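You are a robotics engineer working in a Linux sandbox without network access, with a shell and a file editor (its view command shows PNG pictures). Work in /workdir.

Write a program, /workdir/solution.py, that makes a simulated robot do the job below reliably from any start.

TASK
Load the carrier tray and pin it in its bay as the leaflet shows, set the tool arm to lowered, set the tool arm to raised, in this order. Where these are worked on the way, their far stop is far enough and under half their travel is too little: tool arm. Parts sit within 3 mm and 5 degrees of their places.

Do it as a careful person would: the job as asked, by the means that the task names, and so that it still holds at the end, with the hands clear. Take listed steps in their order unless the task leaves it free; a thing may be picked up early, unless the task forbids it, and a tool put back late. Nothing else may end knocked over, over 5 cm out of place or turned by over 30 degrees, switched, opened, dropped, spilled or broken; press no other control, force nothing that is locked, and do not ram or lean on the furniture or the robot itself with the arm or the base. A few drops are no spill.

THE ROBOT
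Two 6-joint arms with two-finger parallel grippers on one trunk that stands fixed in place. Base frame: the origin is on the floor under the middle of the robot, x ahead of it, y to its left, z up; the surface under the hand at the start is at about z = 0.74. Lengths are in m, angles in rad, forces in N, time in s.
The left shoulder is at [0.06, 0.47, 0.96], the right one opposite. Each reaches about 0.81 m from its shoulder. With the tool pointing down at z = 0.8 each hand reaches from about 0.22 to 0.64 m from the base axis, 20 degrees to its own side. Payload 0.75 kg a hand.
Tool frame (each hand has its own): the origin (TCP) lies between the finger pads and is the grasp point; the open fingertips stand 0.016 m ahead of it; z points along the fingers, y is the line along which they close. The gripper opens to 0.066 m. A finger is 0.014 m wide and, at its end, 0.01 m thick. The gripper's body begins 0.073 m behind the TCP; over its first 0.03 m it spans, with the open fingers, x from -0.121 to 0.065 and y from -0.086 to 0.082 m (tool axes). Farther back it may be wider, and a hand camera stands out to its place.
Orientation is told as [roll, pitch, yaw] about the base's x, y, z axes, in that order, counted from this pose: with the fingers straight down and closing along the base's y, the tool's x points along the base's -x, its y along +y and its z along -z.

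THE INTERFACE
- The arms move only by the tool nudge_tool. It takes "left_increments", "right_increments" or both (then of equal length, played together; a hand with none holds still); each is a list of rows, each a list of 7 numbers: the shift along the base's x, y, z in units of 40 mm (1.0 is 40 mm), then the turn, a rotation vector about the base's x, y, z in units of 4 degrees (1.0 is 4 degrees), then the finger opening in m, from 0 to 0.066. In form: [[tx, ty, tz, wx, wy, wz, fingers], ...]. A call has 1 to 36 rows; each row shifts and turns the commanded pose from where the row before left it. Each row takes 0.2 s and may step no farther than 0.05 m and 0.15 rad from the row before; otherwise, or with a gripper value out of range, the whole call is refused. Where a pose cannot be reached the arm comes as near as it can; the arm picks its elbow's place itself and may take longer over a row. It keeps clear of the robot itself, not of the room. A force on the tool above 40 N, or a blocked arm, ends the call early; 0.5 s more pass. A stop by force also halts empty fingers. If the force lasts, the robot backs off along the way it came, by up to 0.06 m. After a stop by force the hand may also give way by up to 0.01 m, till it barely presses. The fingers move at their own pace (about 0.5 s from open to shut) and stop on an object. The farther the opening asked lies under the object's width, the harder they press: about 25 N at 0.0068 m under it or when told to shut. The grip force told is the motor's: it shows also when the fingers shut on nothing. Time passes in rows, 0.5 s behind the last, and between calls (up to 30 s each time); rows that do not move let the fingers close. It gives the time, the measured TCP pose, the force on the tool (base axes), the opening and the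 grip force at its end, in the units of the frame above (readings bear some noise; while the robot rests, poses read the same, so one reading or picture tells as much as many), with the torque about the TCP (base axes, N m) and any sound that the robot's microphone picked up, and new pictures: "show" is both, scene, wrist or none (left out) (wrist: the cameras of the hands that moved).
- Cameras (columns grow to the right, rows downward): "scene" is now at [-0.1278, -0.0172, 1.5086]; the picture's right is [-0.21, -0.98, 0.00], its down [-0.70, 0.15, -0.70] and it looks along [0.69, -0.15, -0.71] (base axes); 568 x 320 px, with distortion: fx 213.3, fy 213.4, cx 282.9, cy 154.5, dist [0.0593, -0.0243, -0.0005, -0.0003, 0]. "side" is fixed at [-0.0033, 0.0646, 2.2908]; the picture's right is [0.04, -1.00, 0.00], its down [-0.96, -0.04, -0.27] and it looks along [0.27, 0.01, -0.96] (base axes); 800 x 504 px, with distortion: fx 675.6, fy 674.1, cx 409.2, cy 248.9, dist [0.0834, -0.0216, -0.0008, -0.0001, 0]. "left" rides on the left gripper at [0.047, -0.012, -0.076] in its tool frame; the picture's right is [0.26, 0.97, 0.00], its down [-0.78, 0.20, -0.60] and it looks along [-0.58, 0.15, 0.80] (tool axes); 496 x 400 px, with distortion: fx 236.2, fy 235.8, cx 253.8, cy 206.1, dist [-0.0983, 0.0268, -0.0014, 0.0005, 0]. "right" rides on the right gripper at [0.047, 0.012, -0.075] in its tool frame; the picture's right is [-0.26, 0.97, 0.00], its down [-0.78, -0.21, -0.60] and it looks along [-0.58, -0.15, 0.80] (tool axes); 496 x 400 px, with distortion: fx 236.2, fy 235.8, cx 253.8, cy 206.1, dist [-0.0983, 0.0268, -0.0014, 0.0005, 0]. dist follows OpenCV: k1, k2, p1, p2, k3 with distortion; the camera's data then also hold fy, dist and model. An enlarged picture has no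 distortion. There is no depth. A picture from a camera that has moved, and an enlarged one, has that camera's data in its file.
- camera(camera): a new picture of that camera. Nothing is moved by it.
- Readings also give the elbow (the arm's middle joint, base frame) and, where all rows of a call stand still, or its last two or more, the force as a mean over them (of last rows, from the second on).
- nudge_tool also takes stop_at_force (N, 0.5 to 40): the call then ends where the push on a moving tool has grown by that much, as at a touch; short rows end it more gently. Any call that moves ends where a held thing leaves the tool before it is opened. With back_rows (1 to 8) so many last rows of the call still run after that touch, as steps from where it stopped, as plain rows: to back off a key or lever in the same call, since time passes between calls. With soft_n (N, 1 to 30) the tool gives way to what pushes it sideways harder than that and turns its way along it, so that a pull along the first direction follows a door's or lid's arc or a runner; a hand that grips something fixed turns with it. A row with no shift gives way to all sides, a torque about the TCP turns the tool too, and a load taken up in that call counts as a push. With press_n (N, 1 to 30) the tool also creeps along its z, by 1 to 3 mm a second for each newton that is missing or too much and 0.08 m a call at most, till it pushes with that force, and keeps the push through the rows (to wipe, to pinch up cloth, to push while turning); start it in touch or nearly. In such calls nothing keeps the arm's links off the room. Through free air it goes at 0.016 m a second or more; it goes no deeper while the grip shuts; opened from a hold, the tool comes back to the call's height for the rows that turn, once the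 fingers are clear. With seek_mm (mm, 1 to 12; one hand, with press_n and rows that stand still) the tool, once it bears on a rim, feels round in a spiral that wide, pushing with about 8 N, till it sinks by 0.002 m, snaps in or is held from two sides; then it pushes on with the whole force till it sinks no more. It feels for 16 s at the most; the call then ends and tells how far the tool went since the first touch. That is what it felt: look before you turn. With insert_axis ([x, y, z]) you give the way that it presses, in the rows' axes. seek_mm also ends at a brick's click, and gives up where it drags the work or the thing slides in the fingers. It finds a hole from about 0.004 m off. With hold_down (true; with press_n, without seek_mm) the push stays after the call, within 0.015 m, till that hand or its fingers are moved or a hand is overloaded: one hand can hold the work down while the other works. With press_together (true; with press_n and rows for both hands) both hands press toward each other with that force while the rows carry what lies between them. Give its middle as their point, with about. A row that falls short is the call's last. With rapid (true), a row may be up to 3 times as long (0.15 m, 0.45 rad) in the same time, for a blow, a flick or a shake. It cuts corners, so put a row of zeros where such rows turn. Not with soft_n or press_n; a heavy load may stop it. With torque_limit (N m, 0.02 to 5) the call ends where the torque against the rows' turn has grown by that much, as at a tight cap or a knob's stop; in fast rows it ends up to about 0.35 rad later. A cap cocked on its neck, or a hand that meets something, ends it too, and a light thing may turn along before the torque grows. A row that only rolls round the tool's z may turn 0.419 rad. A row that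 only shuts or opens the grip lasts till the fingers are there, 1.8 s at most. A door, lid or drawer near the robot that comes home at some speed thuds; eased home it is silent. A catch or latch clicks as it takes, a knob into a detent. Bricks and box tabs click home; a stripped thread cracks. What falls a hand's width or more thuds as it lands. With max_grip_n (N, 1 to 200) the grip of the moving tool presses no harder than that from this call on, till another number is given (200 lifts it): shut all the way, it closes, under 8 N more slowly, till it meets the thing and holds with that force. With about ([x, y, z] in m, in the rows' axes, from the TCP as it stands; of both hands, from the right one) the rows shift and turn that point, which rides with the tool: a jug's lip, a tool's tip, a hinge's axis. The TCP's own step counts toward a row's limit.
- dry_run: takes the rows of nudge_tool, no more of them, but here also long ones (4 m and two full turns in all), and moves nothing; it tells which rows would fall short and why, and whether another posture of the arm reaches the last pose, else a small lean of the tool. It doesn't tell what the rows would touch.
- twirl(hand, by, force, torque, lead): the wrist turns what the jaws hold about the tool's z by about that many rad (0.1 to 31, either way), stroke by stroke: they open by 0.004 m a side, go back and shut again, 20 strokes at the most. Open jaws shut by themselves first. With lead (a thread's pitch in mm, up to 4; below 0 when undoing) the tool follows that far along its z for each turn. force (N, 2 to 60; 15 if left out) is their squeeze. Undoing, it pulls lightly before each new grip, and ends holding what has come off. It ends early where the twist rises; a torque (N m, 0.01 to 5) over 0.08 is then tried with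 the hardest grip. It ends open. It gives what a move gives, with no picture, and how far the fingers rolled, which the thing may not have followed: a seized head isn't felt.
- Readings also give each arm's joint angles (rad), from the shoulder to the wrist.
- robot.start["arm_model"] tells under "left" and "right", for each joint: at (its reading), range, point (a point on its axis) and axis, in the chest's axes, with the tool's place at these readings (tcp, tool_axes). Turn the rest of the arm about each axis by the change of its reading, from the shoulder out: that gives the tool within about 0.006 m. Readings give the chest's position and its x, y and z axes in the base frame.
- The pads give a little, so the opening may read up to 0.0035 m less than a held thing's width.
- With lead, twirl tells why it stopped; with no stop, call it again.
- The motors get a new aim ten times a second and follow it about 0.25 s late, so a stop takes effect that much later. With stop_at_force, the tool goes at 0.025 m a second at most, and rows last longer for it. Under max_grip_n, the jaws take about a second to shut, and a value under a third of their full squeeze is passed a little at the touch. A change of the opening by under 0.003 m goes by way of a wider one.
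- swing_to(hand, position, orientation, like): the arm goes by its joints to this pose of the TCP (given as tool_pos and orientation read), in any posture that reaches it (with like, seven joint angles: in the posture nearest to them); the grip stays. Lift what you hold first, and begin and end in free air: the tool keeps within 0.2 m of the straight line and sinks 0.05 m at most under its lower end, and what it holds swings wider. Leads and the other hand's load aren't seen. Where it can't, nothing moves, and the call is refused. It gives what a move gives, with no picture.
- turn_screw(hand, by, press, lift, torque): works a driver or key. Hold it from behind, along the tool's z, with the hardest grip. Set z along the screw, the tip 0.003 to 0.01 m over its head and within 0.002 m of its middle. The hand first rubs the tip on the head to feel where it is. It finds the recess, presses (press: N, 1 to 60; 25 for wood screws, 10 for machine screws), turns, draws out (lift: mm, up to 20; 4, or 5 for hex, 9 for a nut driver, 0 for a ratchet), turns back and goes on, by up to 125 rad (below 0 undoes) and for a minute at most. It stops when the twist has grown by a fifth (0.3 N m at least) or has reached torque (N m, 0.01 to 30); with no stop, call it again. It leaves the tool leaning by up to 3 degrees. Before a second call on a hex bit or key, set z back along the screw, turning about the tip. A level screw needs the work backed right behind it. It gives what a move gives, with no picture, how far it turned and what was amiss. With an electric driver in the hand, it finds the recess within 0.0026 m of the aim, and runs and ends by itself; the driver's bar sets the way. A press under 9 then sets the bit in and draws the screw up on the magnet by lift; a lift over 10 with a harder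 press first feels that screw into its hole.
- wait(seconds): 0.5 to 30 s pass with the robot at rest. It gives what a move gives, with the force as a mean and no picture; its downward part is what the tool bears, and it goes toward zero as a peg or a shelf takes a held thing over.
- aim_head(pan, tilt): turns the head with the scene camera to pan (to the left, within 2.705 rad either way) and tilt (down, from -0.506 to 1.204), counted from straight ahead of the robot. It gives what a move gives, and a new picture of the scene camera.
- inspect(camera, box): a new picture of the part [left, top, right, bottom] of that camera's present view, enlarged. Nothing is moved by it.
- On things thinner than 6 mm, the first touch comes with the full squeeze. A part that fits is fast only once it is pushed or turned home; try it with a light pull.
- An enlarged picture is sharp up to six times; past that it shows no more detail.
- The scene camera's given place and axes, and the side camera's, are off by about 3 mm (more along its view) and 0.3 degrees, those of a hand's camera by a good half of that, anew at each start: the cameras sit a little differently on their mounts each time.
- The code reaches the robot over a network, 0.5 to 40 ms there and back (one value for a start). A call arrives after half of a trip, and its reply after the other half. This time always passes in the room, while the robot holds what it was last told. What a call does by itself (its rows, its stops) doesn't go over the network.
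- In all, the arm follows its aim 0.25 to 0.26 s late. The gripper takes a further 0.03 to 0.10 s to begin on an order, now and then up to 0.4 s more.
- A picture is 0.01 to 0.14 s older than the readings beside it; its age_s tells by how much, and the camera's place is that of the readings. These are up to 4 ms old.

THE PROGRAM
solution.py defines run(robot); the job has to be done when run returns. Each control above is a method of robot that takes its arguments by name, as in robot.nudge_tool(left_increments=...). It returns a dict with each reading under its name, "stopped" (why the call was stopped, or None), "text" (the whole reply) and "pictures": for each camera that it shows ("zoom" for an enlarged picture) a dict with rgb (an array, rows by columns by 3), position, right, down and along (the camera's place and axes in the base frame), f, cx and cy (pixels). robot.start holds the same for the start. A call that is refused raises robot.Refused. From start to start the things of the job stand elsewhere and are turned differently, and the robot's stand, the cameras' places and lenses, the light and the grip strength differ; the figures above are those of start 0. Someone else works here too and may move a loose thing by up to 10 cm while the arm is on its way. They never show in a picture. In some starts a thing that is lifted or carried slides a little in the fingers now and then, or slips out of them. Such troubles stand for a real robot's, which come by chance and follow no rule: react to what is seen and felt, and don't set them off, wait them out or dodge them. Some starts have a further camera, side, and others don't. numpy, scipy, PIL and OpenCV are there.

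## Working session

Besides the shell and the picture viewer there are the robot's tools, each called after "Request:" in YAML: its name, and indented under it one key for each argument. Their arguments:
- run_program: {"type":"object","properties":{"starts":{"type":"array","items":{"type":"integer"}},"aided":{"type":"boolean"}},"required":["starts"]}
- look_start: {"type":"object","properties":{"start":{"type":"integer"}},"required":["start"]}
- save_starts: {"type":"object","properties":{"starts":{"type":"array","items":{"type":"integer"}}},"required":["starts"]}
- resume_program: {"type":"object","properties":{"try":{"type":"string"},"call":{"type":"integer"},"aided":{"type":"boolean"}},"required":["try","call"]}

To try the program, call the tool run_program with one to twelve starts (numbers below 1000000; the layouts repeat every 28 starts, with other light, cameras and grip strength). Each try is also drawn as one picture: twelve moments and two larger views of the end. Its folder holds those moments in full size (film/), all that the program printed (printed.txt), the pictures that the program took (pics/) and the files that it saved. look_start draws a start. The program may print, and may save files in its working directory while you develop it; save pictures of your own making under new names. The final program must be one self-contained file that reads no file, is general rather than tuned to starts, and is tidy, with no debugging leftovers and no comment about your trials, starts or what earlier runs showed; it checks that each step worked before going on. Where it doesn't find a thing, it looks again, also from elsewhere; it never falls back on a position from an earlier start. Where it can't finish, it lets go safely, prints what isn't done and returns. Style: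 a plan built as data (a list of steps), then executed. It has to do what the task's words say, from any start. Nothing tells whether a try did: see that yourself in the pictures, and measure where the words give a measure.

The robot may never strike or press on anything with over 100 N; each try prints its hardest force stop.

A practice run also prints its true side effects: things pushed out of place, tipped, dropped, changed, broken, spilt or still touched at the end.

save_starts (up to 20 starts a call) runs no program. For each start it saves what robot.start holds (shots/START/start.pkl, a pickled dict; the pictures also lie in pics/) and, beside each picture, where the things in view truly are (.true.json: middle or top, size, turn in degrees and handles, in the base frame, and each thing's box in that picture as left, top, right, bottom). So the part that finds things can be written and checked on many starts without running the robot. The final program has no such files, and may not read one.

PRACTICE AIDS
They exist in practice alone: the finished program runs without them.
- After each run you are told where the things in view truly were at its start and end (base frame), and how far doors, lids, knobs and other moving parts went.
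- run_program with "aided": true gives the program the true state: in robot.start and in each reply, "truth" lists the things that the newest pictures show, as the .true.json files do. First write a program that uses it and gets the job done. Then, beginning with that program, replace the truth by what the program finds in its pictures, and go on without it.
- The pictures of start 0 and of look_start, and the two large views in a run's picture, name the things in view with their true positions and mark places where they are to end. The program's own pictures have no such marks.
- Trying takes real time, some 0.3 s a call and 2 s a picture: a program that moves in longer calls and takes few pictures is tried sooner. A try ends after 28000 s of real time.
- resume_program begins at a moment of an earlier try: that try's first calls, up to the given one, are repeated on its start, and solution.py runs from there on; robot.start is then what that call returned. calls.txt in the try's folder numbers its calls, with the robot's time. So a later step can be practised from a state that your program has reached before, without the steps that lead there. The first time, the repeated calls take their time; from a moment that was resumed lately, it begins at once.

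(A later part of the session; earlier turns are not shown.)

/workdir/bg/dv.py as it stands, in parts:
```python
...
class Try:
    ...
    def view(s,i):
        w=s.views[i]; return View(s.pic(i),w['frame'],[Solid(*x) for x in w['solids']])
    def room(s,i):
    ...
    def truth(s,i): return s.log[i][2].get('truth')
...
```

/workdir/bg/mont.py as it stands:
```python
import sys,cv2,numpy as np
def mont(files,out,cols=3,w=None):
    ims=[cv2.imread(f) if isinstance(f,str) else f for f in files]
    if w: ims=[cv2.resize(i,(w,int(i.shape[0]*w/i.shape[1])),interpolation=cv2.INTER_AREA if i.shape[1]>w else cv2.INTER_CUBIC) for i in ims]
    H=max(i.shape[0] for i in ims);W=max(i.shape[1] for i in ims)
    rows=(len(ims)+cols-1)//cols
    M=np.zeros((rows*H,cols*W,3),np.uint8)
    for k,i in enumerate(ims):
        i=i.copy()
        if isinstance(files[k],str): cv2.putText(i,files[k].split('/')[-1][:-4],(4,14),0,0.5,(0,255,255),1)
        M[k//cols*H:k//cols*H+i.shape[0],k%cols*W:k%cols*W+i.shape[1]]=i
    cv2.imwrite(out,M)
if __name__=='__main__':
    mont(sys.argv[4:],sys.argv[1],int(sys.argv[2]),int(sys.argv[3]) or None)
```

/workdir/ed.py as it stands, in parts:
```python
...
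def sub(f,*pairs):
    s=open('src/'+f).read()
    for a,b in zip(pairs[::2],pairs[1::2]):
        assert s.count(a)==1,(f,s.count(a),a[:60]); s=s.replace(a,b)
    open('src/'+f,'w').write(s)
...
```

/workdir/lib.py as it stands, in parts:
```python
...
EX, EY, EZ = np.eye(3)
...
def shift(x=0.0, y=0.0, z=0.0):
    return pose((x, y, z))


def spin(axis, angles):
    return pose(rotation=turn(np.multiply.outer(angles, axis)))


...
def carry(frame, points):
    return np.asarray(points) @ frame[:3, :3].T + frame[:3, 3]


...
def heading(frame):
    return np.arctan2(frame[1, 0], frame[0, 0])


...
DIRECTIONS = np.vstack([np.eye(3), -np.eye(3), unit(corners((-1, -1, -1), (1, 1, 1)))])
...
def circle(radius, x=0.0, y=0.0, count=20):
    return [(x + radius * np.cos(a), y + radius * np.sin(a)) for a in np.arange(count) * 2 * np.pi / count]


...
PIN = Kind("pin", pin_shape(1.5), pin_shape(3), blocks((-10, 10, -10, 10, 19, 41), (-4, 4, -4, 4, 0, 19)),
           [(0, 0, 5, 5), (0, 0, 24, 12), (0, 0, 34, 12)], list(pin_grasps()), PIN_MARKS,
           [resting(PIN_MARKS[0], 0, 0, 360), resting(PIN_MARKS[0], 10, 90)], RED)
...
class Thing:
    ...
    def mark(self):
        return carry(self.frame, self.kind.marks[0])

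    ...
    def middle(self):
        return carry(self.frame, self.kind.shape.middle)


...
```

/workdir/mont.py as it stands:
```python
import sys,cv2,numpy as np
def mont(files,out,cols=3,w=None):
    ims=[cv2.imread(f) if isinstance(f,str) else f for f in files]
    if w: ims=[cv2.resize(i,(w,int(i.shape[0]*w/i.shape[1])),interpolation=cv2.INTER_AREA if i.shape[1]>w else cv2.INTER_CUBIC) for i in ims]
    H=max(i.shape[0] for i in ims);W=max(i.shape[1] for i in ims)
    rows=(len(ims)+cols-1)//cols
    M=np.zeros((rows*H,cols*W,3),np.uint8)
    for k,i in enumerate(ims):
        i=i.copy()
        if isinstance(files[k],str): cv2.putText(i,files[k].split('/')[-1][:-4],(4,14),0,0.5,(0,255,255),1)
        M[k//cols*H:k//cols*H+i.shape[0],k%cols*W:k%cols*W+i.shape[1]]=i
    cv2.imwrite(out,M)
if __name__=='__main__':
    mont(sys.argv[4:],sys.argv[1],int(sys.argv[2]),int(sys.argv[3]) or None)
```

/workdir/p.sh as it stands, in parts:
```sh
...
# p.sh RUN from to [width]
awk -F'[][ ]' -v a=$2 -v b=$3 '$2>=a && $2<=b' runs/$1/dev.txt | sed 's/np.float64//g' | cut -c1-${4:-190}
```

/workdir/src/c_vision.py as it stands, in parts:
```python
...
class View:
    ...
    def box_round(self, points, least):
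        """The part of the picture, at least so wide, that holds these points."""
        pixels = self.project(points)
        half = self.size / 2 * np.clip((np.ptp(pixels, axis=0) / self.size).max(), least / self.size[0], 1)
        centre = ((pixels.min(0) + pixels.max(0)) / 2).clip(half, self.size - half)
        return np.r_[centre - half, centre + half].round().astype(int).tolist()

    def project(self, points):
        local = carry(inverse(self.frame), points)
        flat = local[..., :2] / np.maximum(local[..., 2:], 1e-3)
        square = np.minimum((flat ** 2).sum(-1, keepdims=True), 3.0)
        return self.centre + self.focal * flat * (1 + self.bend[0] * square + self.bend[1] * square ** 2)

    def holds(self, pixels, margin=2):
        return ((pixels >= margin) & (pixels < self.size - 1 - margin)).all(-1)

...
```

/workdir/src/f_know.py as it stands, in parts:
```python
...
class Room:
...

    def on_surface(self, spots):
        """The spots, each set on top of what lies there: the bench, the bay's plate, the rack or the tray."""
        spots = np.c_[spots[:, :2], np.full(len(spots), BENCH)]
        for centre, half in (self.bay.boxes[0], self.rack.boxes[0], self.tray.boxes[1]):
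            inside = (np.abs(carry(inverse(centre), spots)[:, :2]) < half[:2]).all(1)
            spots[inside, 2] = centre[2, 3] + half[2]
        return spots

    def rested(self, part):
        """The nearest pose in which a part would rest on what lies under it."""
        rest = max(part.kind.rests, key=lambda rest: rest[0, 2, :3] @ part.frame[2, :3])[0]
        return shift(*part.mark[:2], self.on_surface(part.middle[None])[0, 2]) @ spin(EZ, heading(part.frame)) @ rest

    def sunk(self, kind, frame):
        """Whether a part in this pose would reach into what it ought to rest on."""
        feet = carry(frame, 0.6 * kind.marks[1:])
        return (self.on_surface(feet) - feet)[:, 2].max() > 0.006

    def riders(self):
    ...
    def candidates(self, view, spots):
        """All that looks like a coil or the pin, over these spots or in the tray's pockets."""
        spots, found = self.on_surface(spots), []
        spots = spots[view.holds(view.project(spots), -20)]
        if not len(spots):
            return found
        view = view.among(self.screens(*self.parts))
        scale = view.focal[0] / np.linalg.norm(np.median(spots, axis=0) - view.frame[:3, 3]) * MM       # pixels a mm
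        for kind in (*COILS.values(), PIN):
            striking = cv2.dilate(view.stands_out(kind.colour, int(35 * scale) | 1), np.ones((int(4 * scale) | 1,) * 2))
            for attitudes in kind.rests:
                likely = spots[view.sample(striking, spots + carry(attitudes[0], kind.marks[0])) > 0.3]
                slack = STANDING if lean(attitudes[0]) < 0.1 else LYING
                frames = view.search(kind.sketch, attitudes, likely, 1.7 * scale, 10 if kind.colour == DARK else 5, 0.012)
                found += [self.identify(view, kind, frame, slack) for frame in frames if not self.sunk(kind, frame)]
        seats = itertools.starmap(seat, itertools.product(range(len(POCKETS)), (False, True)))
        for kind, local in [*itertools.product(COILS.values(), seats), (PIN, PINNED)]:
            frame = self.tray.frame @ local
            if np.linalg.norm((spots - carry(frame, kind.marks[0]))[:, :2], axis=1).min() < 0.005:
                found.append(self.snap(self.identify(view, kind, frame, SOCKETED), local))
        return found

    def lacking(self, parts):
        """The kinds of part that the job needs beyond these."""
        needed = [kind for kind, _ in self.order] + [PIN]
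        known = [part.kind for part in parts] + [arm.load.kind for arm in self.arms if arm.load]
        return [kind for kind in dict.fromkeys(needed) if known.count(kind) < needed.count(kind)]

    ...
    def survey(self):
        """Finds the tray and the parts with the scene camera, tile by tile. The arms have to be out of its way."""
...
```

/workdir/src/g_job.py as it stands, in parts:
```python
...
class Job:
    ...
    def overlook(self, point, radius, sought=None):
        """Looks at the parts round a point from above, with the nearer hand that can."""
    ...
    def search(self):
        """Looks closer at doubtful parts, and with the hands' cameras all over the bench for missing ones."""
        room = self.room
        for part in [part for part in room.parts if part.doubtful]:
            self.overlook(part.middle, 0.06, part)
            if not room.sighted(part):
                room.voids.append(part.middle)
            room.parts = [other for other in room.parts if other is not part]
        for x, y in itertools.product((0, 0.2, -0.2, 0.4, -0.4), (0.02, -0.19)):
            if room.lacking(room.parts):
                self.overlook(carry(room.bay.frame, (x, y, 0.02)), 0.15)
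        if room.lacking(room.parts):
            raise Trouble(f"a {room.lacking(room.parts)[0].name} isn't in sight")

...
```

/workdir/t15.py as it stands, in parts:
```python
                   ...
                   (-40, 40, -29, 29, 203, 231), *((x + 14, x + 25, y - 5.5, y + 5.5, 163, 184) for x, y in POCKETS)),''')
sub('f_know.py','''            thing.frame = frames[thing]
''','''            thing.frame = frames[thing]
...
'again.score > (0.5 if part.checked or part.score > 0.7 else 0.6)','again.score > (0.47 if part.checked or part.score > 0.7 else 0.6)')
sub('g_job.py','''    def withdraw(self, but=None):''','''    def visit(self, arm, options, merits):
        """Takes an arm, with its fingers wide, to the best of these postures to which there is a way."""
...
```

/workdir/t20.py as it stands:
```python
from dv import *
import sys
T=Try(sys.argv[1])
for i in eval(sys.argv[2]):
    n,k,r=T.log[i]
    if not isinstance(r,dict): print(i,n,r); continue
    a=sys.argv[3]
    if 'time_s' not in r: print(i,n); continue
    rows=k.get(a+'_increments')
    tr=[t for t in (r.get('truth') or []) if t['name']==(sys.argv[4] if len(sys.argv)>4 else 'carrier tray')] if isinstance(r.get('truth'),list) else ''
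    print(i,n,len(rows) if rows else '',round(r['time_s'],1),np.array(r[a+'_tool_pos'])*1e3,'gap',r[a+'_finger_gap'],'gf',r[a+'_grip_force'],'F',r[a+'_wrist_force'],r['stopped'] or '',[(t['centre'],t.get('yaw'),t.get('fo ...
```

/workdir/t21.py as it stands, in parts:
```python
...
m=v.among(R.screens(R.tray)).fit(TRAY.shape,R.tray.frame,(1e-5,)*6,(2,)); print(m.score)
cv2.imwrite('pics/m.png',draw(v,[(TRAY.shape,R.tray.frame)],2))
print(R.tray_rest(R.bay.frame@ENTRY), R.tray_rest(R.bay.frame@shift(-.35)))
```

Request:
run_program:
  starts: [58,59,74,63,66,83,108,70]
  aided: true

```text
start 58: the program ran to its end; ended at 1274 s after 463 calls; force stops 0; side effects: none; picture: runs/027_start58/film.png
truly, at the start (base frame, m): carrier tray middle [0.494, 0.253, 0.758], turned 122.0 degrees; sample coil middle [0.559, -0.384, 0.773], turned 86.0 degrees; sample coil middle [0.558, -0.249, 0.773], turned 121.0 degrees; sample coil middle [0.323, -0.22, 0.773], turned -45.0 degrees; sample coil middle [0.494, -0.042, 0.783], turned 88.0 degrees; sample coil middle [0.441, -0.203, 0.747], turned 120.0 degrees; sample coil middle [0.579, -0.071, 0.783], turned -35.0 degrees; index pin middle [0.279, 0.002, 0.76], turned 44.0 degrees; tool arm middle [0.555, -0.071, 0.981], slid to 0.0 (shut 0.0, open 0.08); fourth feeler middle [0.533, -0.008, 0.913], slid to -0.0 (shut 0.0, open 0.007)
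truly, at the end (base frame, m): carrier tray middle [0.499, -0.049, 0.768], turned -90.0 degrees; sample coil middle [0.578, 0.011, 0.795], turned -90.0 degrees; sample coil middle [0.534, -0.109, 0.795], turned -90.0 degrees; sample coil middle [0.577, -0.11, 0.795], turned -90.0 degrees; sample coil middle [0.534, 0.012, 0.795], turned -90.0 degrees; sample coil middle [0.533, -0.049, 0.795], turned -90.0 degrees; sample coil middle [0.577, -0.05, 0.795], turned -90.0 degrees; index pin middle [0.414, -0.05, 0.761], turned 76.0 degrees; tool arm middle [0.555, -0.071, 0.981], slid to 0.0 (shut 0.0, open 0.08)
truly, parts that move: tool arm slides from 0 (shut) to 80 (open) mm: 0 at the start, 0 to 80 on the way, 0 at the end; fourth feeler slides from 0 (shut) to 7 (open) mm: -0 at the start, -0 to 3.2 on the way, -0 at the end; first feeler slides from 0 (shut) to 7 (open) mm: -0 at the start, -0 to -0 on the way, -0 at the end; fifth feeler slides from 0 (shut) to 7 (open) mm: -0 at the start, -0 to 3.2 on the way, -0 at the end; sixth feeler slides from 0 (shut) to 7 (open) mm: -0 at the start, -0 to 3.2 on the way, -0 at the end; third feeler slides from 0 (shut) to 7 (open) mm: -0 at the start, -0 to -0 on the way, -0 at the end; second feeler slides from 0 (shut) to 7 (open) mm: -0 at the start, -0 to -0 on the way, -0 at the end
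calls 464 real 1467 cpu 315

start 59: the program ran to its end; ended at 1137 s after 417 calls; force stops 0; side effects: none; picture: runs/027_start59/film.png
truly, at the start (base frame, m): carrier tray middle [0.448, 0.33, 0.758], turned -176.0 degrees; sample coil middle [0.415, -0.354, 0.773], turned 159.0 degrees; sample coil middle [0.301, -0.437, 0.773], turned 1.0 degrees; sample coil middle [0.534, -0.025, 0.783], turned -54.0 degrees; sample coil middle [0.395, 0.013, 0.783], turned -81.0 degrees; sample coil middle [0.522, -0.183, 0.773], turned 174.0 degrees; sample coil middle [0.456, -0.203, 0.773], turned 131.0 degrees; index pin middle [0.253, 0.158, 0.76], turned -125.0 degrees; tool arm middle [0.505, -0.021, 0.981], slid to 0.0 (shut 0.0, open 0.08); fifth feeler middle [0.483, -0.02, 0.913], slid to -0.0 (shut 0.0, open 0.007)
truly, at the end (base frame, m): carrier tray middle [0.448, 0.001, 0.768], turned -90.0 degrees; sample coil middle [0.483, 0.001, 0.795], turned -90.0 degrees; sample coil middle [0.527, 0.0, 0.795], turned -90.0 degrees; sample coil middle [0.527, -0.061, 0.795], turned -90.0 degrees; sample coil middle [0.483, 0.062, 0.795], turned -90.0 degrees; sample coil middle [0.527, 0.062, 0.795], turned -90.0 degrees; sample coil middle [0.483, -0.061, 0.795], turned -90.0 degrees; index pin middle [0.363, 0.0, 0.761], turned 53.0 degrees; tool arm middle [0.505, -0.021, 0.981], slid to -0.0 (shut 0.0, open 0.08)
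truly, parts that move: tool arm slides from 0 (shut) to 80 (open) mm: 0 at the start, 0 to 80 on the way, -0 at the end; fifth feeler slides from 0 (shut) to 7 (open) mm: -0 at the start, -0 to 3.2 on the way, -0 at the end; first feeler slides from 0 (shut) to 7 (open) mm: -0 at the start, -0 to 3.2 on the way, -0 at the end; sixth feeler slides from 0 (shut) to 7 (open) mm: -0 at the start, -0 to 3.2 on the way, -0 at the end; fourth feeler slides from 0 (shut) to 7 (open) mm: -0 at the start, -0 to 3.2 on the way, -0 at the end; third feeler slides from 0 (shut) to 7 (open) mm: -0 at the start, -0 to 3.2 on the way, -0 at the end; second feeler slides from 0 (shut) to 7 (open) mm: -0 at the start, -0 to 3.2 on the way, -0 at the end
calls 418 real 1309 cpu 262

start 74: the program ran to its end; ended at 1324 s after 480 calls; force stops 0; side effects: none; picture: runs/027_start74/film.png
truly, at the start (base frame, m): carrier tray middle [0.38, 0.305, 0.758], turned 159.0 degrees; sample coil middle [0.537, -0.043, 0.783], turned 62.0 degrees; sample coil middle [0.355, 0.003, 0.783], turned 1.0 degrees; sample coil middle [0.524, -0.211, 0.773], turned 11.0 degrees; sample coil middle [0.235, -0.185, 0.773], turned -116.0 degrees; sample coil middle [0.517, -0.378, 0.773], turned 93.0 degrees; sample coil middle [0.26, -0.278, 0.773], turned 50.0 degrees; index pin middle [0.244, 0.039, 0.76], turned -47.0 degrees; tool arm middle [0.505, -0.021, 0.981], slid to 0.0 (shut 0.0, open 0.08); fourth feeler middle [0.483, 0.041, 0.913], slid to -0.0 (shut 0.0, open 0.007); fifth feeler middle [0.483, -0.02, 0.913], slid to -0.0 (shut 0.0, open 0.007)
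truly, at the end (base frame, m): carrier tray middle [0.447, 0.0, 0.768], turned -90.0 degrees; sample coil middle [0.526, 0.061, 0.795], turned -90.0 degrees; sample coil middle [0.526, 0.001, 0.795], turned -90.0 degrees; sample coil middle [0.482, 0.061, 0.795], turned -90.0 degrees; sample coil middle [0.526, -0.061, 0.795], turned -90.0 degrees; sample coil middle [0.483, 0.0, 0.795], turned -90.0 degrees; sample coil middle [0.482, -0.061, 0.795], turned -90.0 degrees; index pin middle [0.362, 0.0, 0.761], turned 164.0 degrees; tool arm middle [0.505, -0.021, 0.981], slid to 0.0 (shut 0.0, open 0.08)
truly, parts that move: tool arm slides from 0 (shut) to 80 (open) mm: 0 at the start, 0 to 80 on the way, 0 at the end; fourth feeler slides from 0 (shut) to 7 (open) mm: -0 at the start, -0 to 3.2 on the way, -0 at the end; fifth feeler slides from 0 (shut) to 7 (open) mm: -0 at the start, -0 to 3.2 on the way, -0 at the end; sixth feeler slides from 0 (shut) to 7 (open) mm: -0 at the start, -0 to 3.2 on the way, -0 at the end; first feeler slides from 0 (shut) to 7 (open) mm: -0 at the start, -0 to -0 on the way, -0 at the end; second feeler slides from 0 (shut) to 7 (open) mm: -0 at the start, -0 to 3.2 on the way, -0 at the end; third feeler slides from 0 (shut) to 7 (open) mm: -0 at the start, -0 to 3.2 on the way, -0 at the end
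load coil 5: the red coil isn't where it was
bring the tray to the bay: the left arm was stopped: stopped in row 29 (left hand): the held thing left the tool; the commanded pose is now the measured one
calls 481 real 1558 cpu 361

start 63: the program ran to its end; ended at 1187 s after 428 calls; force stops 0; side effects: none; picture: runs/027_start63/film.png
truly, at the start (base frame, m): carrier tray middle [0.505, 0.3, 0.758], turned 31.0 degrees; sample coil middle [0.469, 0.006, 0.783], turned -151.0 degrees; sample coil middle [0.239, -0.348, 0.773], turned 96.0 degrees; sample coil middle [0.457, -0.169, 0.747], turned 138.0 degrees; sample coil middle [0.342, -0.164, 0.773], turned -72.0 degrees; sample coil middle [0.587, -0.164, 0.773], turned 6.0 degrees; sample coil middle [0.386, -0.053, 0.783], turned 13.0 degrees; index pin middle [0.304, 0.233, 0.76], turned -169.0 degrees; tool arm middle [0.505, -0.021, 0.981], slid to 0.0 (shut 0.0, open 0.08); fourth feeler middle [0.483, 0.042, 0.913], slid to -0.0 (shut 0.0, open 0.007); fifth feeler middle [0.483, -0.019, 0.913], slid to -0.0 (shut 0.0, open 0.007)
truly, at the end (base frame, m): carrier tray middle [0.449, 0.001, 0.768], turned -90.0 degrees; sample coil middle [0.484, 0.0, 0.795], turned -90.0 degrees; sample coil middle [0.484, -0.061, 0.795], turned -90.0 degrees; sample coil middle [0.528, -0.061, 0.795], turned -90.0 degrees; sample coil middle [0.484, 0.063, 0.795], turned -91.0 degrees; sample coil middle [0.527, 0.062, 0.795], turned -90.0 degrees; sample coil middle [0.528, 0.002, 0.795], turned -90.0 degrees; index pin middle [0.364, 0.0, 0.761], turned 100.0 degrees; tool arm middle [0.505, -0.021, 0.981], slid to -0.0 (shut 0.0, open 0.08)
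truly, parts that move: tool arm slides from 0 (shut) to 80 (open) mm: 0 at the start, 0 to 80 on the way, -0 at the end; fourth feeler slides from 0 (shut) to 7 (open) mm: -0 at the start, -0 to 3.2 on the way, -0 at the end; fifth feeler slides from 0 (shut) to 7 (open) mm: -0 at the start, -0 to 3.2 on the way, -0 at the end; sixth feeler slides from 0 (shut) to 7 (open) mm: -0 at the start, -0 to 3.2 on the way, -0 at the end; second feeler slides from 0 (shut) to 7 (open) mm: -0 at the start, -0 to 3.2 on the way, -0 at the end; first feeler slides from 0 (shut) to 7 (open) mm: -0 at the start, -0 to 3.2 on the way, -0 at the end; third feeler slides from 0 (shut) to 7 (open) mm: -0 at the start, -0 to 3.2 on the way, -0 at the end
calls 429 real 1407 cpu 302

start 66: the program ran to its end; ended at 1068 s after 397 calls; force stops 0; side effects: none; picture: runs/027_start66/film.png
truly, at the start (base frame, m): carrier tray middle [0.417, 0.353, 0.758], turned 168.0 degrees; sample coil middle [0.328, 0.029, 0.783], turned -168.0 degrees; sample coil middle [0.551, -0.264, 0.773], turned -120.0 degrees; sample coil middle [0.495, 0.058, 0.783], turned -77.0 degrees; sample coil middle [0.401, 0.016, 0.783], turned -10.0 degrees; sample coil middle [0.414, -0.113, 0.747], turned 122.0 degrees; sample coil middle [0.385, -0.339, 0.773], turned 80.0 degrees; index pin middle [0.33, 0.2, 0.76], turned 27.0 degrees; tool arm middle [0.555, 0.029, 0.981], slid to 0.0 (shut 0.0, open 0.08); fourth feeler middle [0.533, 0.092, 0.913], slid to -0.0 (shut 0.0, open 0.007); fifth feeler middle [0.533, 0.031, 0.913], slid to -0.0 (shut 0.0, open 0.007)
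truly, at the end (base frame, m): carrier tray middle [0.498, 0.05, 0.768], turned -90.0 degrees; sample coil middle [0.577, 0.11, 0.795], turned -90.0 degrees; sample coil middle [0.534, -0.011, 0.795], turned -90.0 degrees; sample coil middle [0.534, 0.112, 0.795], turned -90.0 degrees; sample coil middle [0.577, -0.011, 0.795], turned -90.0 degrees; sample coil middle [0.534, 0.051, 0.795], turned -90.0 degrees; sample coil middle [0.577, 0.051, 0.795], turned -90.0 degrees; index pin middle [0.413, 0.05, 0.761], turned -35.0 degrees; tool arm middle [0.555, 0.029, 0.981], slid to -0.0 (shut 0.0, open 0.08)
truly, parts that move: tool arm slides from 0 (shut) to 80 (open) mm: 0 at the start, 0 to 80 on the way, -0 at the end; fourth feeler slides from 0 (shut) to 7 (open) mm: -0 at the start, -0 to 3.2 on the way, -0 at the end; fifth feeler slides from 0 (shut) to 7 (open) mm: -0 at the start, -0 to 3.2 on the way, -0 at the end; first feeler slides from 0 (shut) to 7 (open) mm: -0 at the start, -0 to 3.2 on the way, -0 at the end; second feeler slides from 0 (shut) to 7 (open) mm: -0 at the start, -0 to 3.2 on the way, -0 at the end; sixth feeler slides from 0 (shut) to 7 (open) mm: -0 at the start, -0 to 3.2 on the way, -0 at the end; third feeler slides from 0 (shut) to 7 (open) mm: -0 at the start, -0 to 3.2 on the way, -0 at the end
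calls 398 real 1338 cpu 266

start 83: the program ran to its end; ended at 766 s after 173 calls; force stops 0; side effects: none; picture: runs/027_start83/film.png
truly, at the start (base frame, m): carrier tray middle [0.45, 0.326, 0.758], turned 107.0 degrees; sample coil middle [0.313, -0.339, 0.773], turned -140.0 degrees; sample coil middle [0.394, -0.111, 0.773], turned 88.0 degrees; sample coil middle [0.373, 0.039, 0.783], turned 62.0 degrees; sample coil middle [0.58, -0.176, 0.773], turned -21.0 degrees; sample coil middle [0.318, -0.052, 0.783], turned 136.0 degrees; sample coil middle [0.505, -0.008, 0.783], turned 172.0 degrees; index pin middle [0.435, -0.076, 0.76], turned 149.0 degrees; tool arm middle [0.555, 0.029, 0.981], slid to 0.0 (shut 0.0, open 0.08); fourth feeler middle [0.533, 0.091, 0.913], slid to -0.0 (shut 0.0, open 0.007); fifth feeler middle [0.533, 0.03, 0.913], slid to -0.0 (shut 0.0, open 0.007)
truly, at the end (base frame, m): carrier tray middle [0.45, 0.326, 0.758], turned 107.0 degrees; sample coil middle [0.313, -0.339, 0.773], turned -140.0 degrees; sample coil middle [0.394, -0.111, 0.773], turned 88.0 degrees; sample coil middle [0.373, 0.039, 0.783], turned 62.0 degrees; sample coil middle [0.58, -0.176, 0.773], turned -21.0 degrees; sample coil middle [0.318, -0.052, 0.783], turned 136.0 degrees; sample coil middle [0.505, -0.008, 0.783], turned 172.0 degrees; index pin middle [0.435, -0.076, 0.76], turned 149.0 degrees; tool arm middle [0.555, 0.029, 0.981], slid to 0.0 (shut 0.0, open 0.08); leaflet middle [0.694, 0.404, 0.873], turned -91.0 degrees; fourth feeler middle [0.533, 0.091, 0.913], slid to -0.0 (shut 0.0, open 0.007); fifth feeler middle [0.533, 0.03, 0.913], slid to -0.0 (shut 0.0, open 0.007)
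truly, parts that move: tool arm slides from 0 (shut) to 80 (open) mm: 0 at the start, 0 to 0 on the way, 0 at the end; fourth feeler slides from 0 (shut) to 7 (open) mm: -0 at the start, -0 to -0 on the way, -0 at the end; fifth feeler slides from 0 (shut) to 7 (open) mm: -0 at the start, -0 to -0 on the way, -0 at the end; first feeler slides from 0 (shut) to 7 (open) mm: -0 at the start, -0 to -0 on the way, -0 at the end; second feeler slides from 0 (shut) to 7 (open) mm: -0 at the start, -0 to -0 on the way, -0 at the end; sixth feeler slides from 0 (shut) to 7 (open) mm: -0 at the start, -0 to -0 on the way, -0 at the end; third feeler slides from 0 (shut) to 7 (open) mm: -0 at the start, -0 to -0 on the way, -0 at the end
find all parts: a red coil isn't in sight
find all parts: a red coil isn't in sight
DEV STOP a red coil isn't in sight
calls 174 real 1090 cpu 303

start 108: the program ran to its end; ended at 1218 s after 460 calls; force stops 0; side effects: none; picture: runs/027_start108/film.png
truly, at the start (base frame, m): carrier tray middle [0.403, 0.338, 0.758], turned -112.0 degrees; sample coil middle [0.358, -0.147, 0.773], turned 42.0 degrees; sample coil middle [0.523, -0.24, 0.773], turned 82.0 degrees; sample coil middle [0.34, -0.024, 0.783], turned -25.0 degrees; sample coil middle [0.418, 0.021, 0.783], turned 30.0 degrees; sample coil middle [0.563, -0.146, 0.773], turned -154.0 degrees; sample coil middle [0.27, -0.379, 0.773], turned 36.0 degrees; index pin middle [0.256, 0.034, 0.76], turned 62.0 degrees; tool arm middle [0.505, -0.021, 0.981], slid to 0.0 (shut 0.0, open 0.08); fourth feeler middle [0.483, 0.042, 0.913], slid to -0.0 (shut 0.0, open 0.007); fifth feeler middle [0.483, -0.019, 0.913], slid to -0.0 (shut 0.0, open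 0.007)
truly, at the end (base frame, m): carrier tray middle [0.448, -0.001, 0.768], turned -90.0 degrees; sample coil middle [0.484, -0.001, 0.795], turned -90.0 degrees; sample coil middle [0.484, -0.063, 0.795], turned -90.0 degrees; sample coil middle [0.528, -0.062, 0.795], turned -90.0 degrees; sample coil middle [0.483, 0.061, 0.795], turned -91.0 degrees; sample coil middle [0.527, 0.059, 0.795], turned -90.0 degrees; sample coil middle [0.527, -0.002, 0.795], turned -90.0 degrees; index pin middle [0.363, 0.0, 0.761], turned -88.0 degrees; tool arm middle [0.505, -0.021, 0.981], slid to -0.0 (shut 0.0, open 0.08)
truly, parts that move: tool arm slides from 0 (shut) to 80 (open) mm: 0 at the start, 0 to 80 on the way, -0 at the end; fourth feeler slides from 0 (shut) to 7 (open) mm: -0 at the start, -0 to 3.2 on the way, -0 at the end; fifth feeler slides from 0 (shut) to 7 (open) mm: -0 at the start, -0 to 3.2 on the way, -0 at the end; first feeler slides from 0 (shut) to 7 (open) mm: -0 at the start, -0 to -0 on the way, -0 at the end; sixth feeler slides from 0 (shut) to 7 (open) mm: -0 at the start, -0 to 3.2 on the way, -0 at the end; second feeler slides from 0 (shut) to 7 (open) mm: -0 at the start, -0 to 3.2 on the way, -0 at the end; third feeler slides from 0 (shut) to 7 (open) mm: -0 at the start, -0 to 3.2 on the way, -0 at the end
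calls 461 real 1401 cpu 292

start 70: the program ran to its end; ended at 1074 s after 416 calls; force stops 0; side effects: none; picture: runs/027_start70/film.png
truly, at the start (base frame, m): carrier tray middle [0.504, 0.417, 0.758], turned -82.0 degrees; sample coil middle [0.305, 0.162, 0.783], turned -13.0 degrees; sample coil middle [0.476, 0.078, 0.783], turned -71.0 degrees; sample coil middle [0.584, -0.134, 0.773], turned 129.0 degrees; sample coil middle [0.476, -0.198, 0.773], turned 89.0 degrees; sample coil middle [0.325, -0.376, 0.773], turned -169.0 degrees; sample coil middle [0.49, 0.011, 0.783], turned 0.0 degrees; index pin middle [0.34, 0.268, 0.76], turned 145.0 degrees; tool arm middle [0.555, 0.029, 0.981], slid to 0.0 (shut 0.0, open 0.08); fourth feeler middle [0.533, 0.092, 0.913], slid to -0.0 (shut 0.0, open 0.007); fifth feeler middle [0.533, 0.031, 0.913], slid to -0.0 (shut 0.0, open 0.007)
truly, at the end (base frame, m): carrier tray middle [0.498, 0.05, 0.768], turned -90.0 degrees; sample coil middle [0.577, 0.111, 0.795], turned -91.0 degrees; sample coil middle [0.577, 0.05, 0.795], turned -90.0 degrees; sample coil middle [0.533, 0.111, 0.795], turned -91.0 degrees; sample coil middle [0.577, -0.011, 0.795], turned -90.0 degrees; sample coil middle [0.533, 0.049, 0.795], turned -90.0 degrees; sample coil middle [0.533, -0.011, 0.795], turned -90.0 degrees; index pin middle [0.413, 0.049, 0.761], turned 56.0 degrees; tool arm middle [0.555, 0.029, 0.981], slid to -0.0 (shut 0.0, open 0.08)
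truly, parts that move: tool arm slides from 0 (shut) to 80 (open) mm: 0 at the start, 0 to 80 on the way, -0 at the end; fourth feeler slides from 0 (shut) to 7 (open) mm: -0 at the start, -0 to 3.2 on the way, -0 at the end; fifth feeler slides from 0 (shut) to 7 (open) mm: -0 at the start, -0 to 3.2 on the way, -0 at the end; first feeler slides from 0 (shut) to 7 (open) mm: -0 at the start, -0 to 3.2 on the way, -0 at the end; sixth feeler slides from 0 (shut) to 7 (open) mm: -0 at the start, -0 to 3.2 on the way, -0 at the end; third feeler slides from 0 (shut) to 7 (open) mm: -0 at the start, -0 to 3.2 on the way, -0 at the end; second feeler slides from 0 (shut) to 7 (open) mm: -0 at the start, -0 to 3.2 on the way, -0 at the end
calls 417 real 1263 cpu 246
```

```bash
cd /workdir; grep -v "go miss\|note" runs/027_start83/dev.txt | sed 's/np.float64//g; s/[(]\([0-9.]*\)[)]/\1/g' | cut -c1-360 | awk 'NR<=22'; echo; grep -n STOPPED runs/027_start74/dev.txt; python3 t20.py 027_start74 "range(355,400)" left | grep -v "camera\|inspect" | cut -c1-220 | grep -B8 -A3 "left the tool"
```

```text
[1 0s] STEP move the arms out of the camera's way 6
[3 3s] STEP find the bay 2
[6 11s] STEP read the leaflet 2
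[8 16s] STEP calibrate the left arm 4
[10 23s]   tray [397.3 314.6 740.0|0.0 0.0 106.7] in bay [-260.8 -164.8 0.0|-0.0 -0.0 -163.5]
[30 113s]   errors [  6.6  -0.7  -2.2 -20.  -18.4  47.6  -4.7  -1.6   0.    0.6  -1.1  -0.5  -0.1  -0.3  -0.6] [ 1.1  0.4  2.4 -6.5  3.  -0.6] misfits [1.9 0.4 0.6 1.6 0.7 0.6 1.6 0.5 1.  2.6]
[30 113s] STEP calibrate the right arm 4
[34 125s]   tray [395.6 309.2 740.0|0.0 0.0 106.8] in bay [-260.1 -162.9 0.0|-0.0 -0.0 -163.3]
[51 230s]   errors [ -7.2  -7.7   4.1  41.   10.9 -43.3   3.5  -4.3   1.1   2.1   1.1  -2.6  -2.9   1.5   0.5] [ 0.5  1.2  2.  -5.9  3.1 -1. ] misfits [1.9 0.8 0.7 1.5 0.8 0.6 1.6 0.5 1.  2.6 1.  1.3 1.1 2.  0.9 0.9 1.6]
[51 230s] STEP survey the bench 6
[54 246s]   tray [394.7 310.2 740.0|0.0 0.0 106.7] in bay [-260.2 -162.5 0.0|-0.0 -0.0 -163.4]
[62 361s]   parts [('bla', 0.88, '', [395, -104, 769], 0), ('red', 0.87, '', [308, -346, 769], 1), ('pin', 0.85, '', [438, -77, 764], 0), ('blu', 0.84, '', [378, 46, 778], 0), ('bla', 0.79, '', [498, -7, 779], 0), ('blu', 0.75, '', [589, -179, 769], 1), ('red', 0.48, '', [585, 226, 770], 1)]
[63 367s]   depth 3.0
[63 367s] STEP find all parts 3
[66 395s]   parts [('bla', 0.88, '', [395, -104, 769], 0), ('red', 0.87, '', [308, -346, 769], 1), ('pin', 0.85, '', [438, -77, 764], 0), ('blu', 0.84, '', [378, 46, 778], 0), ('bla', 0.79, '', [498, -7, 779], 0), ('blu', 0.75, '', [589, -179, 769], 1)]
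[69 414s]   parts [('bla', 0.88, '', [395, -104, 769], 0), ('red', 0.87, '', [308, -346, 769], 1), ('pin', 0.85, '', [438, -77, 764], 0), ('blu', 0.84, '', [378, 46, 778], 0), ('blu', 0.75, '', [589, -179, 769], 1), ('bla', 0.7, 'c', [500, -8, 776], 1)]
[72 431s]   parts [('red', 0.87, '', [308, -346, 769], 1), ('blu', 0.75, '', [589, -179, 769], 1), ('blu', 0.8, 'c', [376, 47, 778], 0), ('pin', 0.8, 'c', [435, -78, 763], 0), ('bla', 0.7, 'c', [497, -7, 776], 0), ('bla', 0.65, 'c', [393, -104, 768], 0)]
[76 448s]   parts [('red', 0.87, '', [308, -346, 769], 1), ('blu', 0.8, 'c', [376, 47, 778], 0), ('pin', 0.8, 'c', [435, -78, 763], 0), ('bla', 0.7, 'c', [497, -7, 776], 0), ('bla', 0.65, 'c', [393, -104, 768], 0), ('blu', 0.61, 'c', [587, -177, 769], 1)]
[78 462s]   parts [('red', 0.87, '', [308, -346, 769], 1), ('blu', 0.8, 'c', [376, 47, 778], 0), ('bla', 0.7, 'c', [497, -7, 776], 0), ('blu', 0.61, 'c', [587, -177, 769], 1), ('pin', 0.68, 'c', [436, -76, 761], 1), ('bla', 0.61, 'c', [393, -104, 769], 1)]
[82 481s]   parts [('red', 0.87, '', [308, -346, 769], 1), ('blu', 0.8, 'c', [376, 47, 778], 0), ('bla', 0.7, 'c', [497, -7, 776], 0), ('blu', 0.61, 'c', [587, -177, 769], 1), ('pin', 0.68, 'c', [436, -76, 761], 1), ('bla', 0.61, 'c', [393, -104, 769], 1)]
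[84 492s]   parts [('red', 0.87, '', [308, -346, 769], 1), ('blu', 0.8, 'c', [376, 47, 778], 0), ('bla', 0.7, 'c', [497, -7, 776], 0), ('blu', 0.61, 'c', [587, -177, 769], 1), ('pin', 0.68, 'c', [436, -76, 761], 1), ('bla', 0.61, 'c', [393, -104, 769], 1)]
[87 502s]   parts [('red', 0.87, '', [308, -346, 769], 1), ('blu', 0.8, 'c', [376, 47, 778], 0), ('bla', 0.7, 'c', [497, -7, 776], 0), ('blu', 0.61, 'c', [587, -177, 769], 1), ('pin', 0.68, 'c', [436, -76, 761], 1), ('bla', 0.61, 'c', [393, -104, 769], 1)]

305:[367 1346s] STOPPED stopped in row 29 (left hand): the held thing left the tool; the commanded pose is now the measured one
355 nudge_tool  1061.2 [ 217.7  619.4 1121.7] gap 0.0221 gf 0.0 F [1.4, 1.0, 0.4]  [([0.38, 0.305, 0.758], 160.0, [0.74, 0.776])]
356 nudge_tool  1061.9 [ 217.7  619.4 1121.7] gap 0.0221 gf 0.0 F [1.5, 1.1, -0.1]  [([0.38, 0.305, 0.758], 160.0, [0.74, 0.776])]
357 nudge_tool 23 1067.3 [393.7 346.9 824.7] gap 0.0463 gf 0.1 F [2.4, -0.4, 4.6]  [([0.38, 0.305, 0.758], 160.0, [0.74, 0.776])]
359 nudge_tool 6 1069.3 [392.5 344.7 798. ] gap 0.0463 gf 0.0 F [2.3, -0.1, 3.7]  [([0.38, 0.305, 0.758], 160.0, [0.74, 0.776])]
361 nudge_tool 8 1071.7 [393.6 344.7 770.8] gap 0.0463 gf 0.1 F [2.5, -0.2, 3.5]  [([0.38, 0.305, 0.758], 160.0, [0.74, 0.776])]
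362 nudge_tool 3 1073.0 [393.5 344.7 770.6] gap 0.0296 gf 27.6 F [2.9, 1.4, 8.6]  [([0.38, 0.305, 0.758], 160.0, [0.74, 0.776])]
363 nudge_tool 11 1075.7 [393.2 345.3 809.2] gap 0.0296 gf 27.9 F [-1.0, 0.6, -9.4]  [([0.379, 0.306, 0.797], 159.0, [0.778, 0.815])]
365 nudge_tool 2 1078.1 [393.4 345.4 809.8] gap 0.0296 gf 27.9 F [4.9, -1.9, -7.6]  [([0.379, 0.306, 0.797], 159.0, [0.779, 0.816])]
366 nudge_tool 36 1084.4 [316.6 190.6 808.2] gap 0.0002 gf 21.7 F [3.0, -3.7, 1.0] stopped in row 29 (left hand): the held thing left the tool; the commanded pose is now the measured one [([0.327, 0.157, 0.774], -166.0, 
367 wait  1085.4 [316.5 190.8 808. ] gap 0.0002 gf 21.9 F [2.8, -3.9, 1.3]  [([0.327, 0.157, 0.774], -166.0, [0.746, 0.802])]
368 swing_to  1086.1 [317.4 190.6 808. ] gap 0.0002 gf 22.6 F [-0.9, -0.3, -0.1]  [([0.327, 0.157, 0.774], -166.0, [0.746, 0.802])]
369 nudge_tool 6 1087.8 [318.1 189.8 828.6] gap 0.0002 gf 21.9 F [0.1, 0.1, -5.8]  [([0.327, 0.157, 0.774], -166.0, [0.746, 0.802])]
```

```bash
cd /workdir; cat > t24.py <<'E'
from dv import *
import sys
T=Try(sys.argv[1]); P=np.array(eval(sys.argv[2])); ims=[]
for i in sorted(T.views):
    if i not in eval(sys.argv[3]): continue
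    v=T.view(i); p=v.project(P)
    if not v.holds(p,5): continue
    s=v.focal[0]/np.linalg.norm(P-v.frame[:3,3])*.055
    im=cv2.getRectSubPix(v.rgb[...,::-1].copy(),(int(2*s),int(2*s)),tuple(p)); im=cv2.resize(im,(300,300),interpolation=cv2.INTER_CUBIC)
    cv2.putText(im,f"{i} {T.views[i]['eye']}",(3,14),0,.5,(0,255,255),1); ims.append(im)
ims=ims[:8]
while len(ims)%4: ims.append(ims[0]*0)
cv2.imwrite('pics/m.png',np.vstack([np.hstack(ims[k:k+4]) for k in range(0,len(ims),4)]))
E
rm -f pics/m.png; python3 t24.py 027_start83 "(.318,-.052,.783)" "range(53,95)"
```

```text
(no output)
```

View /workdir/pics/m.png

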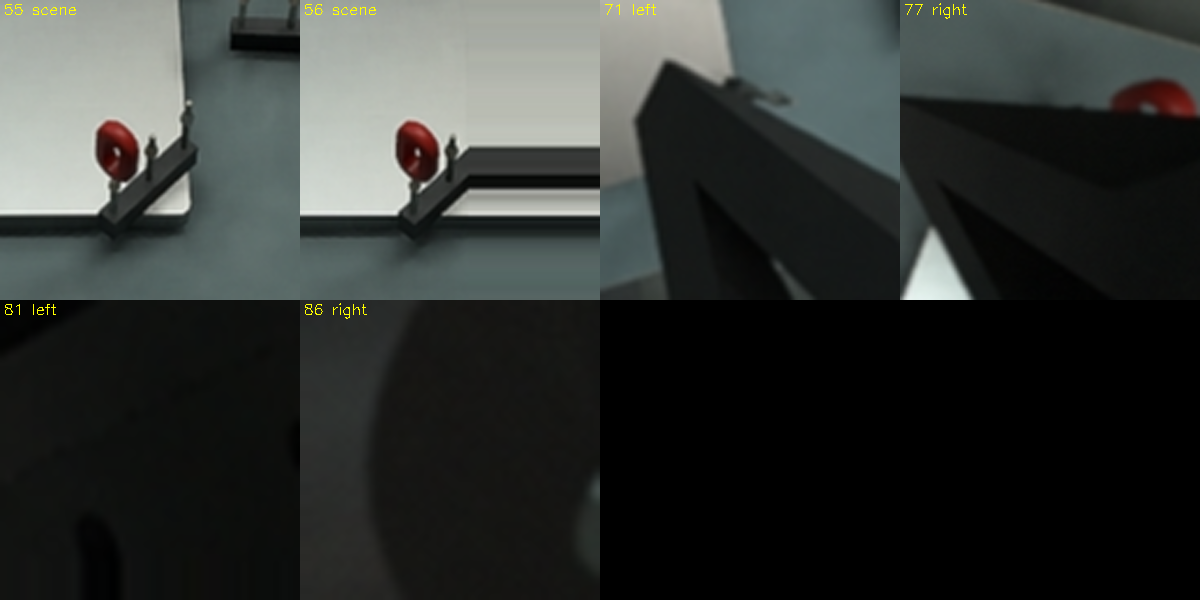

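```bash
cd /workdir; python3 - <<'E'
from ed import *
sub('f_know.py',
'''    def on_surface(self, spots):
        """The spots, each set on top of what lies there: the bench, the bay's plate, the rack or the tray."""
''','''    def on_surface(self, spots, margin=0.0):
        """The spots, each set on top of what lies there or within the margin: bench, bay's plate, rack or tray."""
''',
'''[:, :2]) < half[:2]).all(1)
            spots[inside, 2]''','''[:, :2]) < half[:2] + margin).all(1)
            spots[inside, 2]''',
'''        return shift(*part.mark[:2], self.on_surface(part.middle[None])[0, 2]) @ spin(EZ, heading(part.frame)) @ rest

    def sunk(self, kind, frame):
        """Whether a part in this pose would reach into what it ought to rest on."""
        feet = carry(frame, 0.6 * kind.marks[1:])
        return (self.on_surface(feet) - feet)[:, 2].max() > 0.006
''','''        levels = self.on_surface(part.middle + 0.006 * DIRECTIONS)[:, 2]
        level = levels[np.abs(levels + rest[2, 3] - part.frame[2, 3]).argmin()]
        return shift(*part.mark[:2], level) @ spin(EZ, heading(part.frame)) @ rest

    def can_rest(self, part):
        """Whether a part would neither float over what lies under it nor reach into it."""
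        feet = carry(part.frame, 0.6 * part.kind.marks[1:])
        return max((self.on_surface(feet) - feet)[:, 2].max(), (part.frame - self.rested(part))[2, 3]) < 0.006
''',
'''        spots, found = self.on_surface(spots), []
        spots = spots[view.holds(view.project(spots), -20)]
''','''        found, low, high = [], self.on_surface(spots), self.on_surface(spots, 0.02)     # a part may jut out over an edge
        spots = np.vstack([low, high[high[:, 2] > low[:, 2]]])
        spots = spots[view.holds(view.project(spots), -20)]
''',
'if not self.sunk(kind, frame)]','if self.can_rest(Thing(kind, frame))]')
sub('g_job.py',
'''        for x, y in itertools.product((0, 0.2, -0.2, 0.4, -0.4), (0.02, -0.19)):
            if room.lacking(room.parts):
                self.overlook(carry(room.bay.frame, (x, y, 0.02)), 0.15)
''','''        aside = circle(0.06, count=3)[room.surveys % 3]       # another each time, since the fingers hide a part of each view
        for spot in itertools.product((0, 0.2, -0.2, 0.4, -0.4), (0.0, -0.19)):
            if room.lacking(room.parts):
                self.overlook(carry(room.bay.frame, (*np.add(spot, aside), 0.02)), 0.15)
''')
E
./mk.sh; sed -n '/def search/,/return found/p' src/c_vision.py | tail -9; cat > t25.py <<'E'
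from dv import *
import sys,time
def resurvey(run,first):
    T=Try(run); R=T.room(first); R.parts=[]; R.head.overview=T.view(first)
    ids=[i for i in sorted(T.views) if i>first and T.views[i]['eye']=='scene'][:14]
    def look(points):
        box=R.head.overview.box_round(points,96)
        i=min(ids,key=lambda i: np.abs(np.array(T.log[i][1].get('box',[9999]*4))-box).sum()); v=T.view(i); R.head.told=v.frame; return v
    R.head.look=look; t=time.time(); R.survey()
    tr=[t for t in T.truth(first) if t['name'] in('sample coil','index pin')]
    out=[]
    for p in R.parts:
        c=carry(p.frame,(0,0,.0205 if p.kind is PIN else .033)); q=min(tr,key=lambda t:np.linalg.norm(t['centre']-c))
        out.append(f"{p.kind.name[:3]} {p.score:.2f} {np.round((c-q['centre'])*1e3).astype(int)}")
    print(run,f'{time.time()-t:.0f}s',len(R.parts),*out,flush=True)
for run in sys.argv[1:]:
    T=Try(run); 
    import re
    i=[int(re.match(r'\[(\d+)',l).group(1)) for l in open(f'runs/{run}/dev.txt') if 'STEP survey' in l][0]
    first=[k for k in sorted(T.views) if k>=i-1 and T.log[k][0]=='aim_head'][0]; del T
    resurvey(run,first)
E
OMP_NUM_THREADS=1 timeout 300 python3 t25.py 027_start83
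```

```text
            fall = (slopes.take((down * self.size[0] + across) * slopes.shape[2] + kinds) * inward).real
            merits[rows] = np.add.reduceat(np.where(kinds == ANY, np.abs(fall) - 0.2, fall), sizes.cumsum() - sizes, 1) / sizes
        found, axes = [], np.array(attitudes)[:, :3, :3]
        while len(found) < count and merits.max() > 0.2:
            row, column = np.unravel_index(merits.argmax(), merits.shape)
            found.append(pose(spots[row]) @ attitudes[column])
            alike = (axes * axes[column]).sum((1, 2)) > 1 + 2 * np.cos(20 * DEG)
            merits[np.ix_(np.linalg.norm(spots - spots[row], axis=1) < spacing, alike)] = 0
        return found
027_start83 30s 7 bla 0.88 [ 1 -1 -1] red 0.87 [ 1 -2 -1] pin 0.85 [ 3 -1 -1] blu 0.84 [ 1  0 -2] bla 0.79 [ 1  0 -1] blu 0.75 [ 1  0 -1] red 0.48 [ 80 242 -10]
```

```bash
cd /workdir; grep -n "TROUBLE\|hop " runs/027_start74/dev.txt | cut -c1-200 | sed -n '7,20p'; python3 - <<'E'
from dv import *
T=Try('027_start74')
print([(t['name'],t['centre']) for t in T.truth(365) if t['name'] in('index pin',)],[(t['name'],t['centre']) for t in T.truth(366) if t['name'] in('index pin',)])
E
```

```text
150:[190 763s]   hop red coil left final 0.2 from [339.8 -77.4 750.0|0.0 0.0 30.0] to [369.0 271.8 751.4|0.2 -0.4 159.2] lean 15 w 0.0065 gc 0.17
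174:[214 857s]   hop red coil right relay 14.0 from [537.1 -43.8 750.9|-0.4 -0.2 61.9] to [338.8 -0.1 750.0|0.0 0.0 120.0] lean 50 w 0.003 gc 6.0
190:[234 967s]   hop red coil left final 1.9 from [340.1 1.2 750.0|0.0 0.0 120.0] to [411.4 209.8 750.8|0.8 0.3 159.7] lean 15 w 0.0065 gc 0.17
192:[239 994s] TROUBLE the red coil isn't where it was
200:[255 1103s]   hop black coil right relay 3.7 from [260.0 -278.5 740.3|0.6 -0.1 50.6] to [298.7 -80.0 750.0|0.0 0.0 30.0] lean 15 w 0.0065 gc 0.17
215:[273 1140s]   hop black coil left final 0.2 from [298.6 -78.6 750.0|0.0 0.0 30.0] to [312.1 293.8 752.0|0.0 0.0 159.5] lean 15 w 0.0065 gc 0.17
240:[298 1205s]   hop red coil left relay 9.6 from [339.4 -0.2 753.8|43.1 94.6 103.3] to [339.1 159.9 740.0|0.0 0.0 150.0] lean 45 w 0.0065 gc 2.42
254:[313 1240s]   hop red coil left final 1.9 from [338.7 159.6 740.0|0.0 0.0 150.0] to [410.8 209.2 752.5|-0.6 0.6 159.2] lean 0 w 0.0065 gc 0.33
279:[335 1285s]   hop pin right relay 4.1 from [246.5 39.2 738.5|-0.3 -0.6 0.6] to [258.5 -240.0 740.0|0.0 0.0 30.0] lean 30 w 0.02 gc 0.2
296:[355 1321s]   hop tray left final 0.0 from [362.3 252.7 738.8|-0.1 -0.7 159.7] to [373.8 -0.1 750.0|-0.0 -0.0 -90.1] lean 0 w 0.0295 gc 0.0
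306:[367 1346s] TROUBLE the left arm was stopped: stopped in row 29 (left hand): the held thing left the tool; the commanded pose is now the measured one
313:[376 1360s]   hop tray left final 0.0 from [342.2 101.1 757.9|6.4 -1.0 -166.4] to [373.8 -0.1 750.0|-0.0 -0.0 -90.1] lean 0 w 0.0295 gc 0.0
354:[428 1452s]   hop pin right final 1.8 from [263.2 -236.9 740.0|0.0 0.0 30.0] to [365.7 0.7 741.0|-0.0 -0.0 -150.1] lean 30 w 0.02 gc 0.2
[('index pin', [0.265, -0.235, 0.76])] [('index pin', [0.265, -0.235, 0.76])]
```

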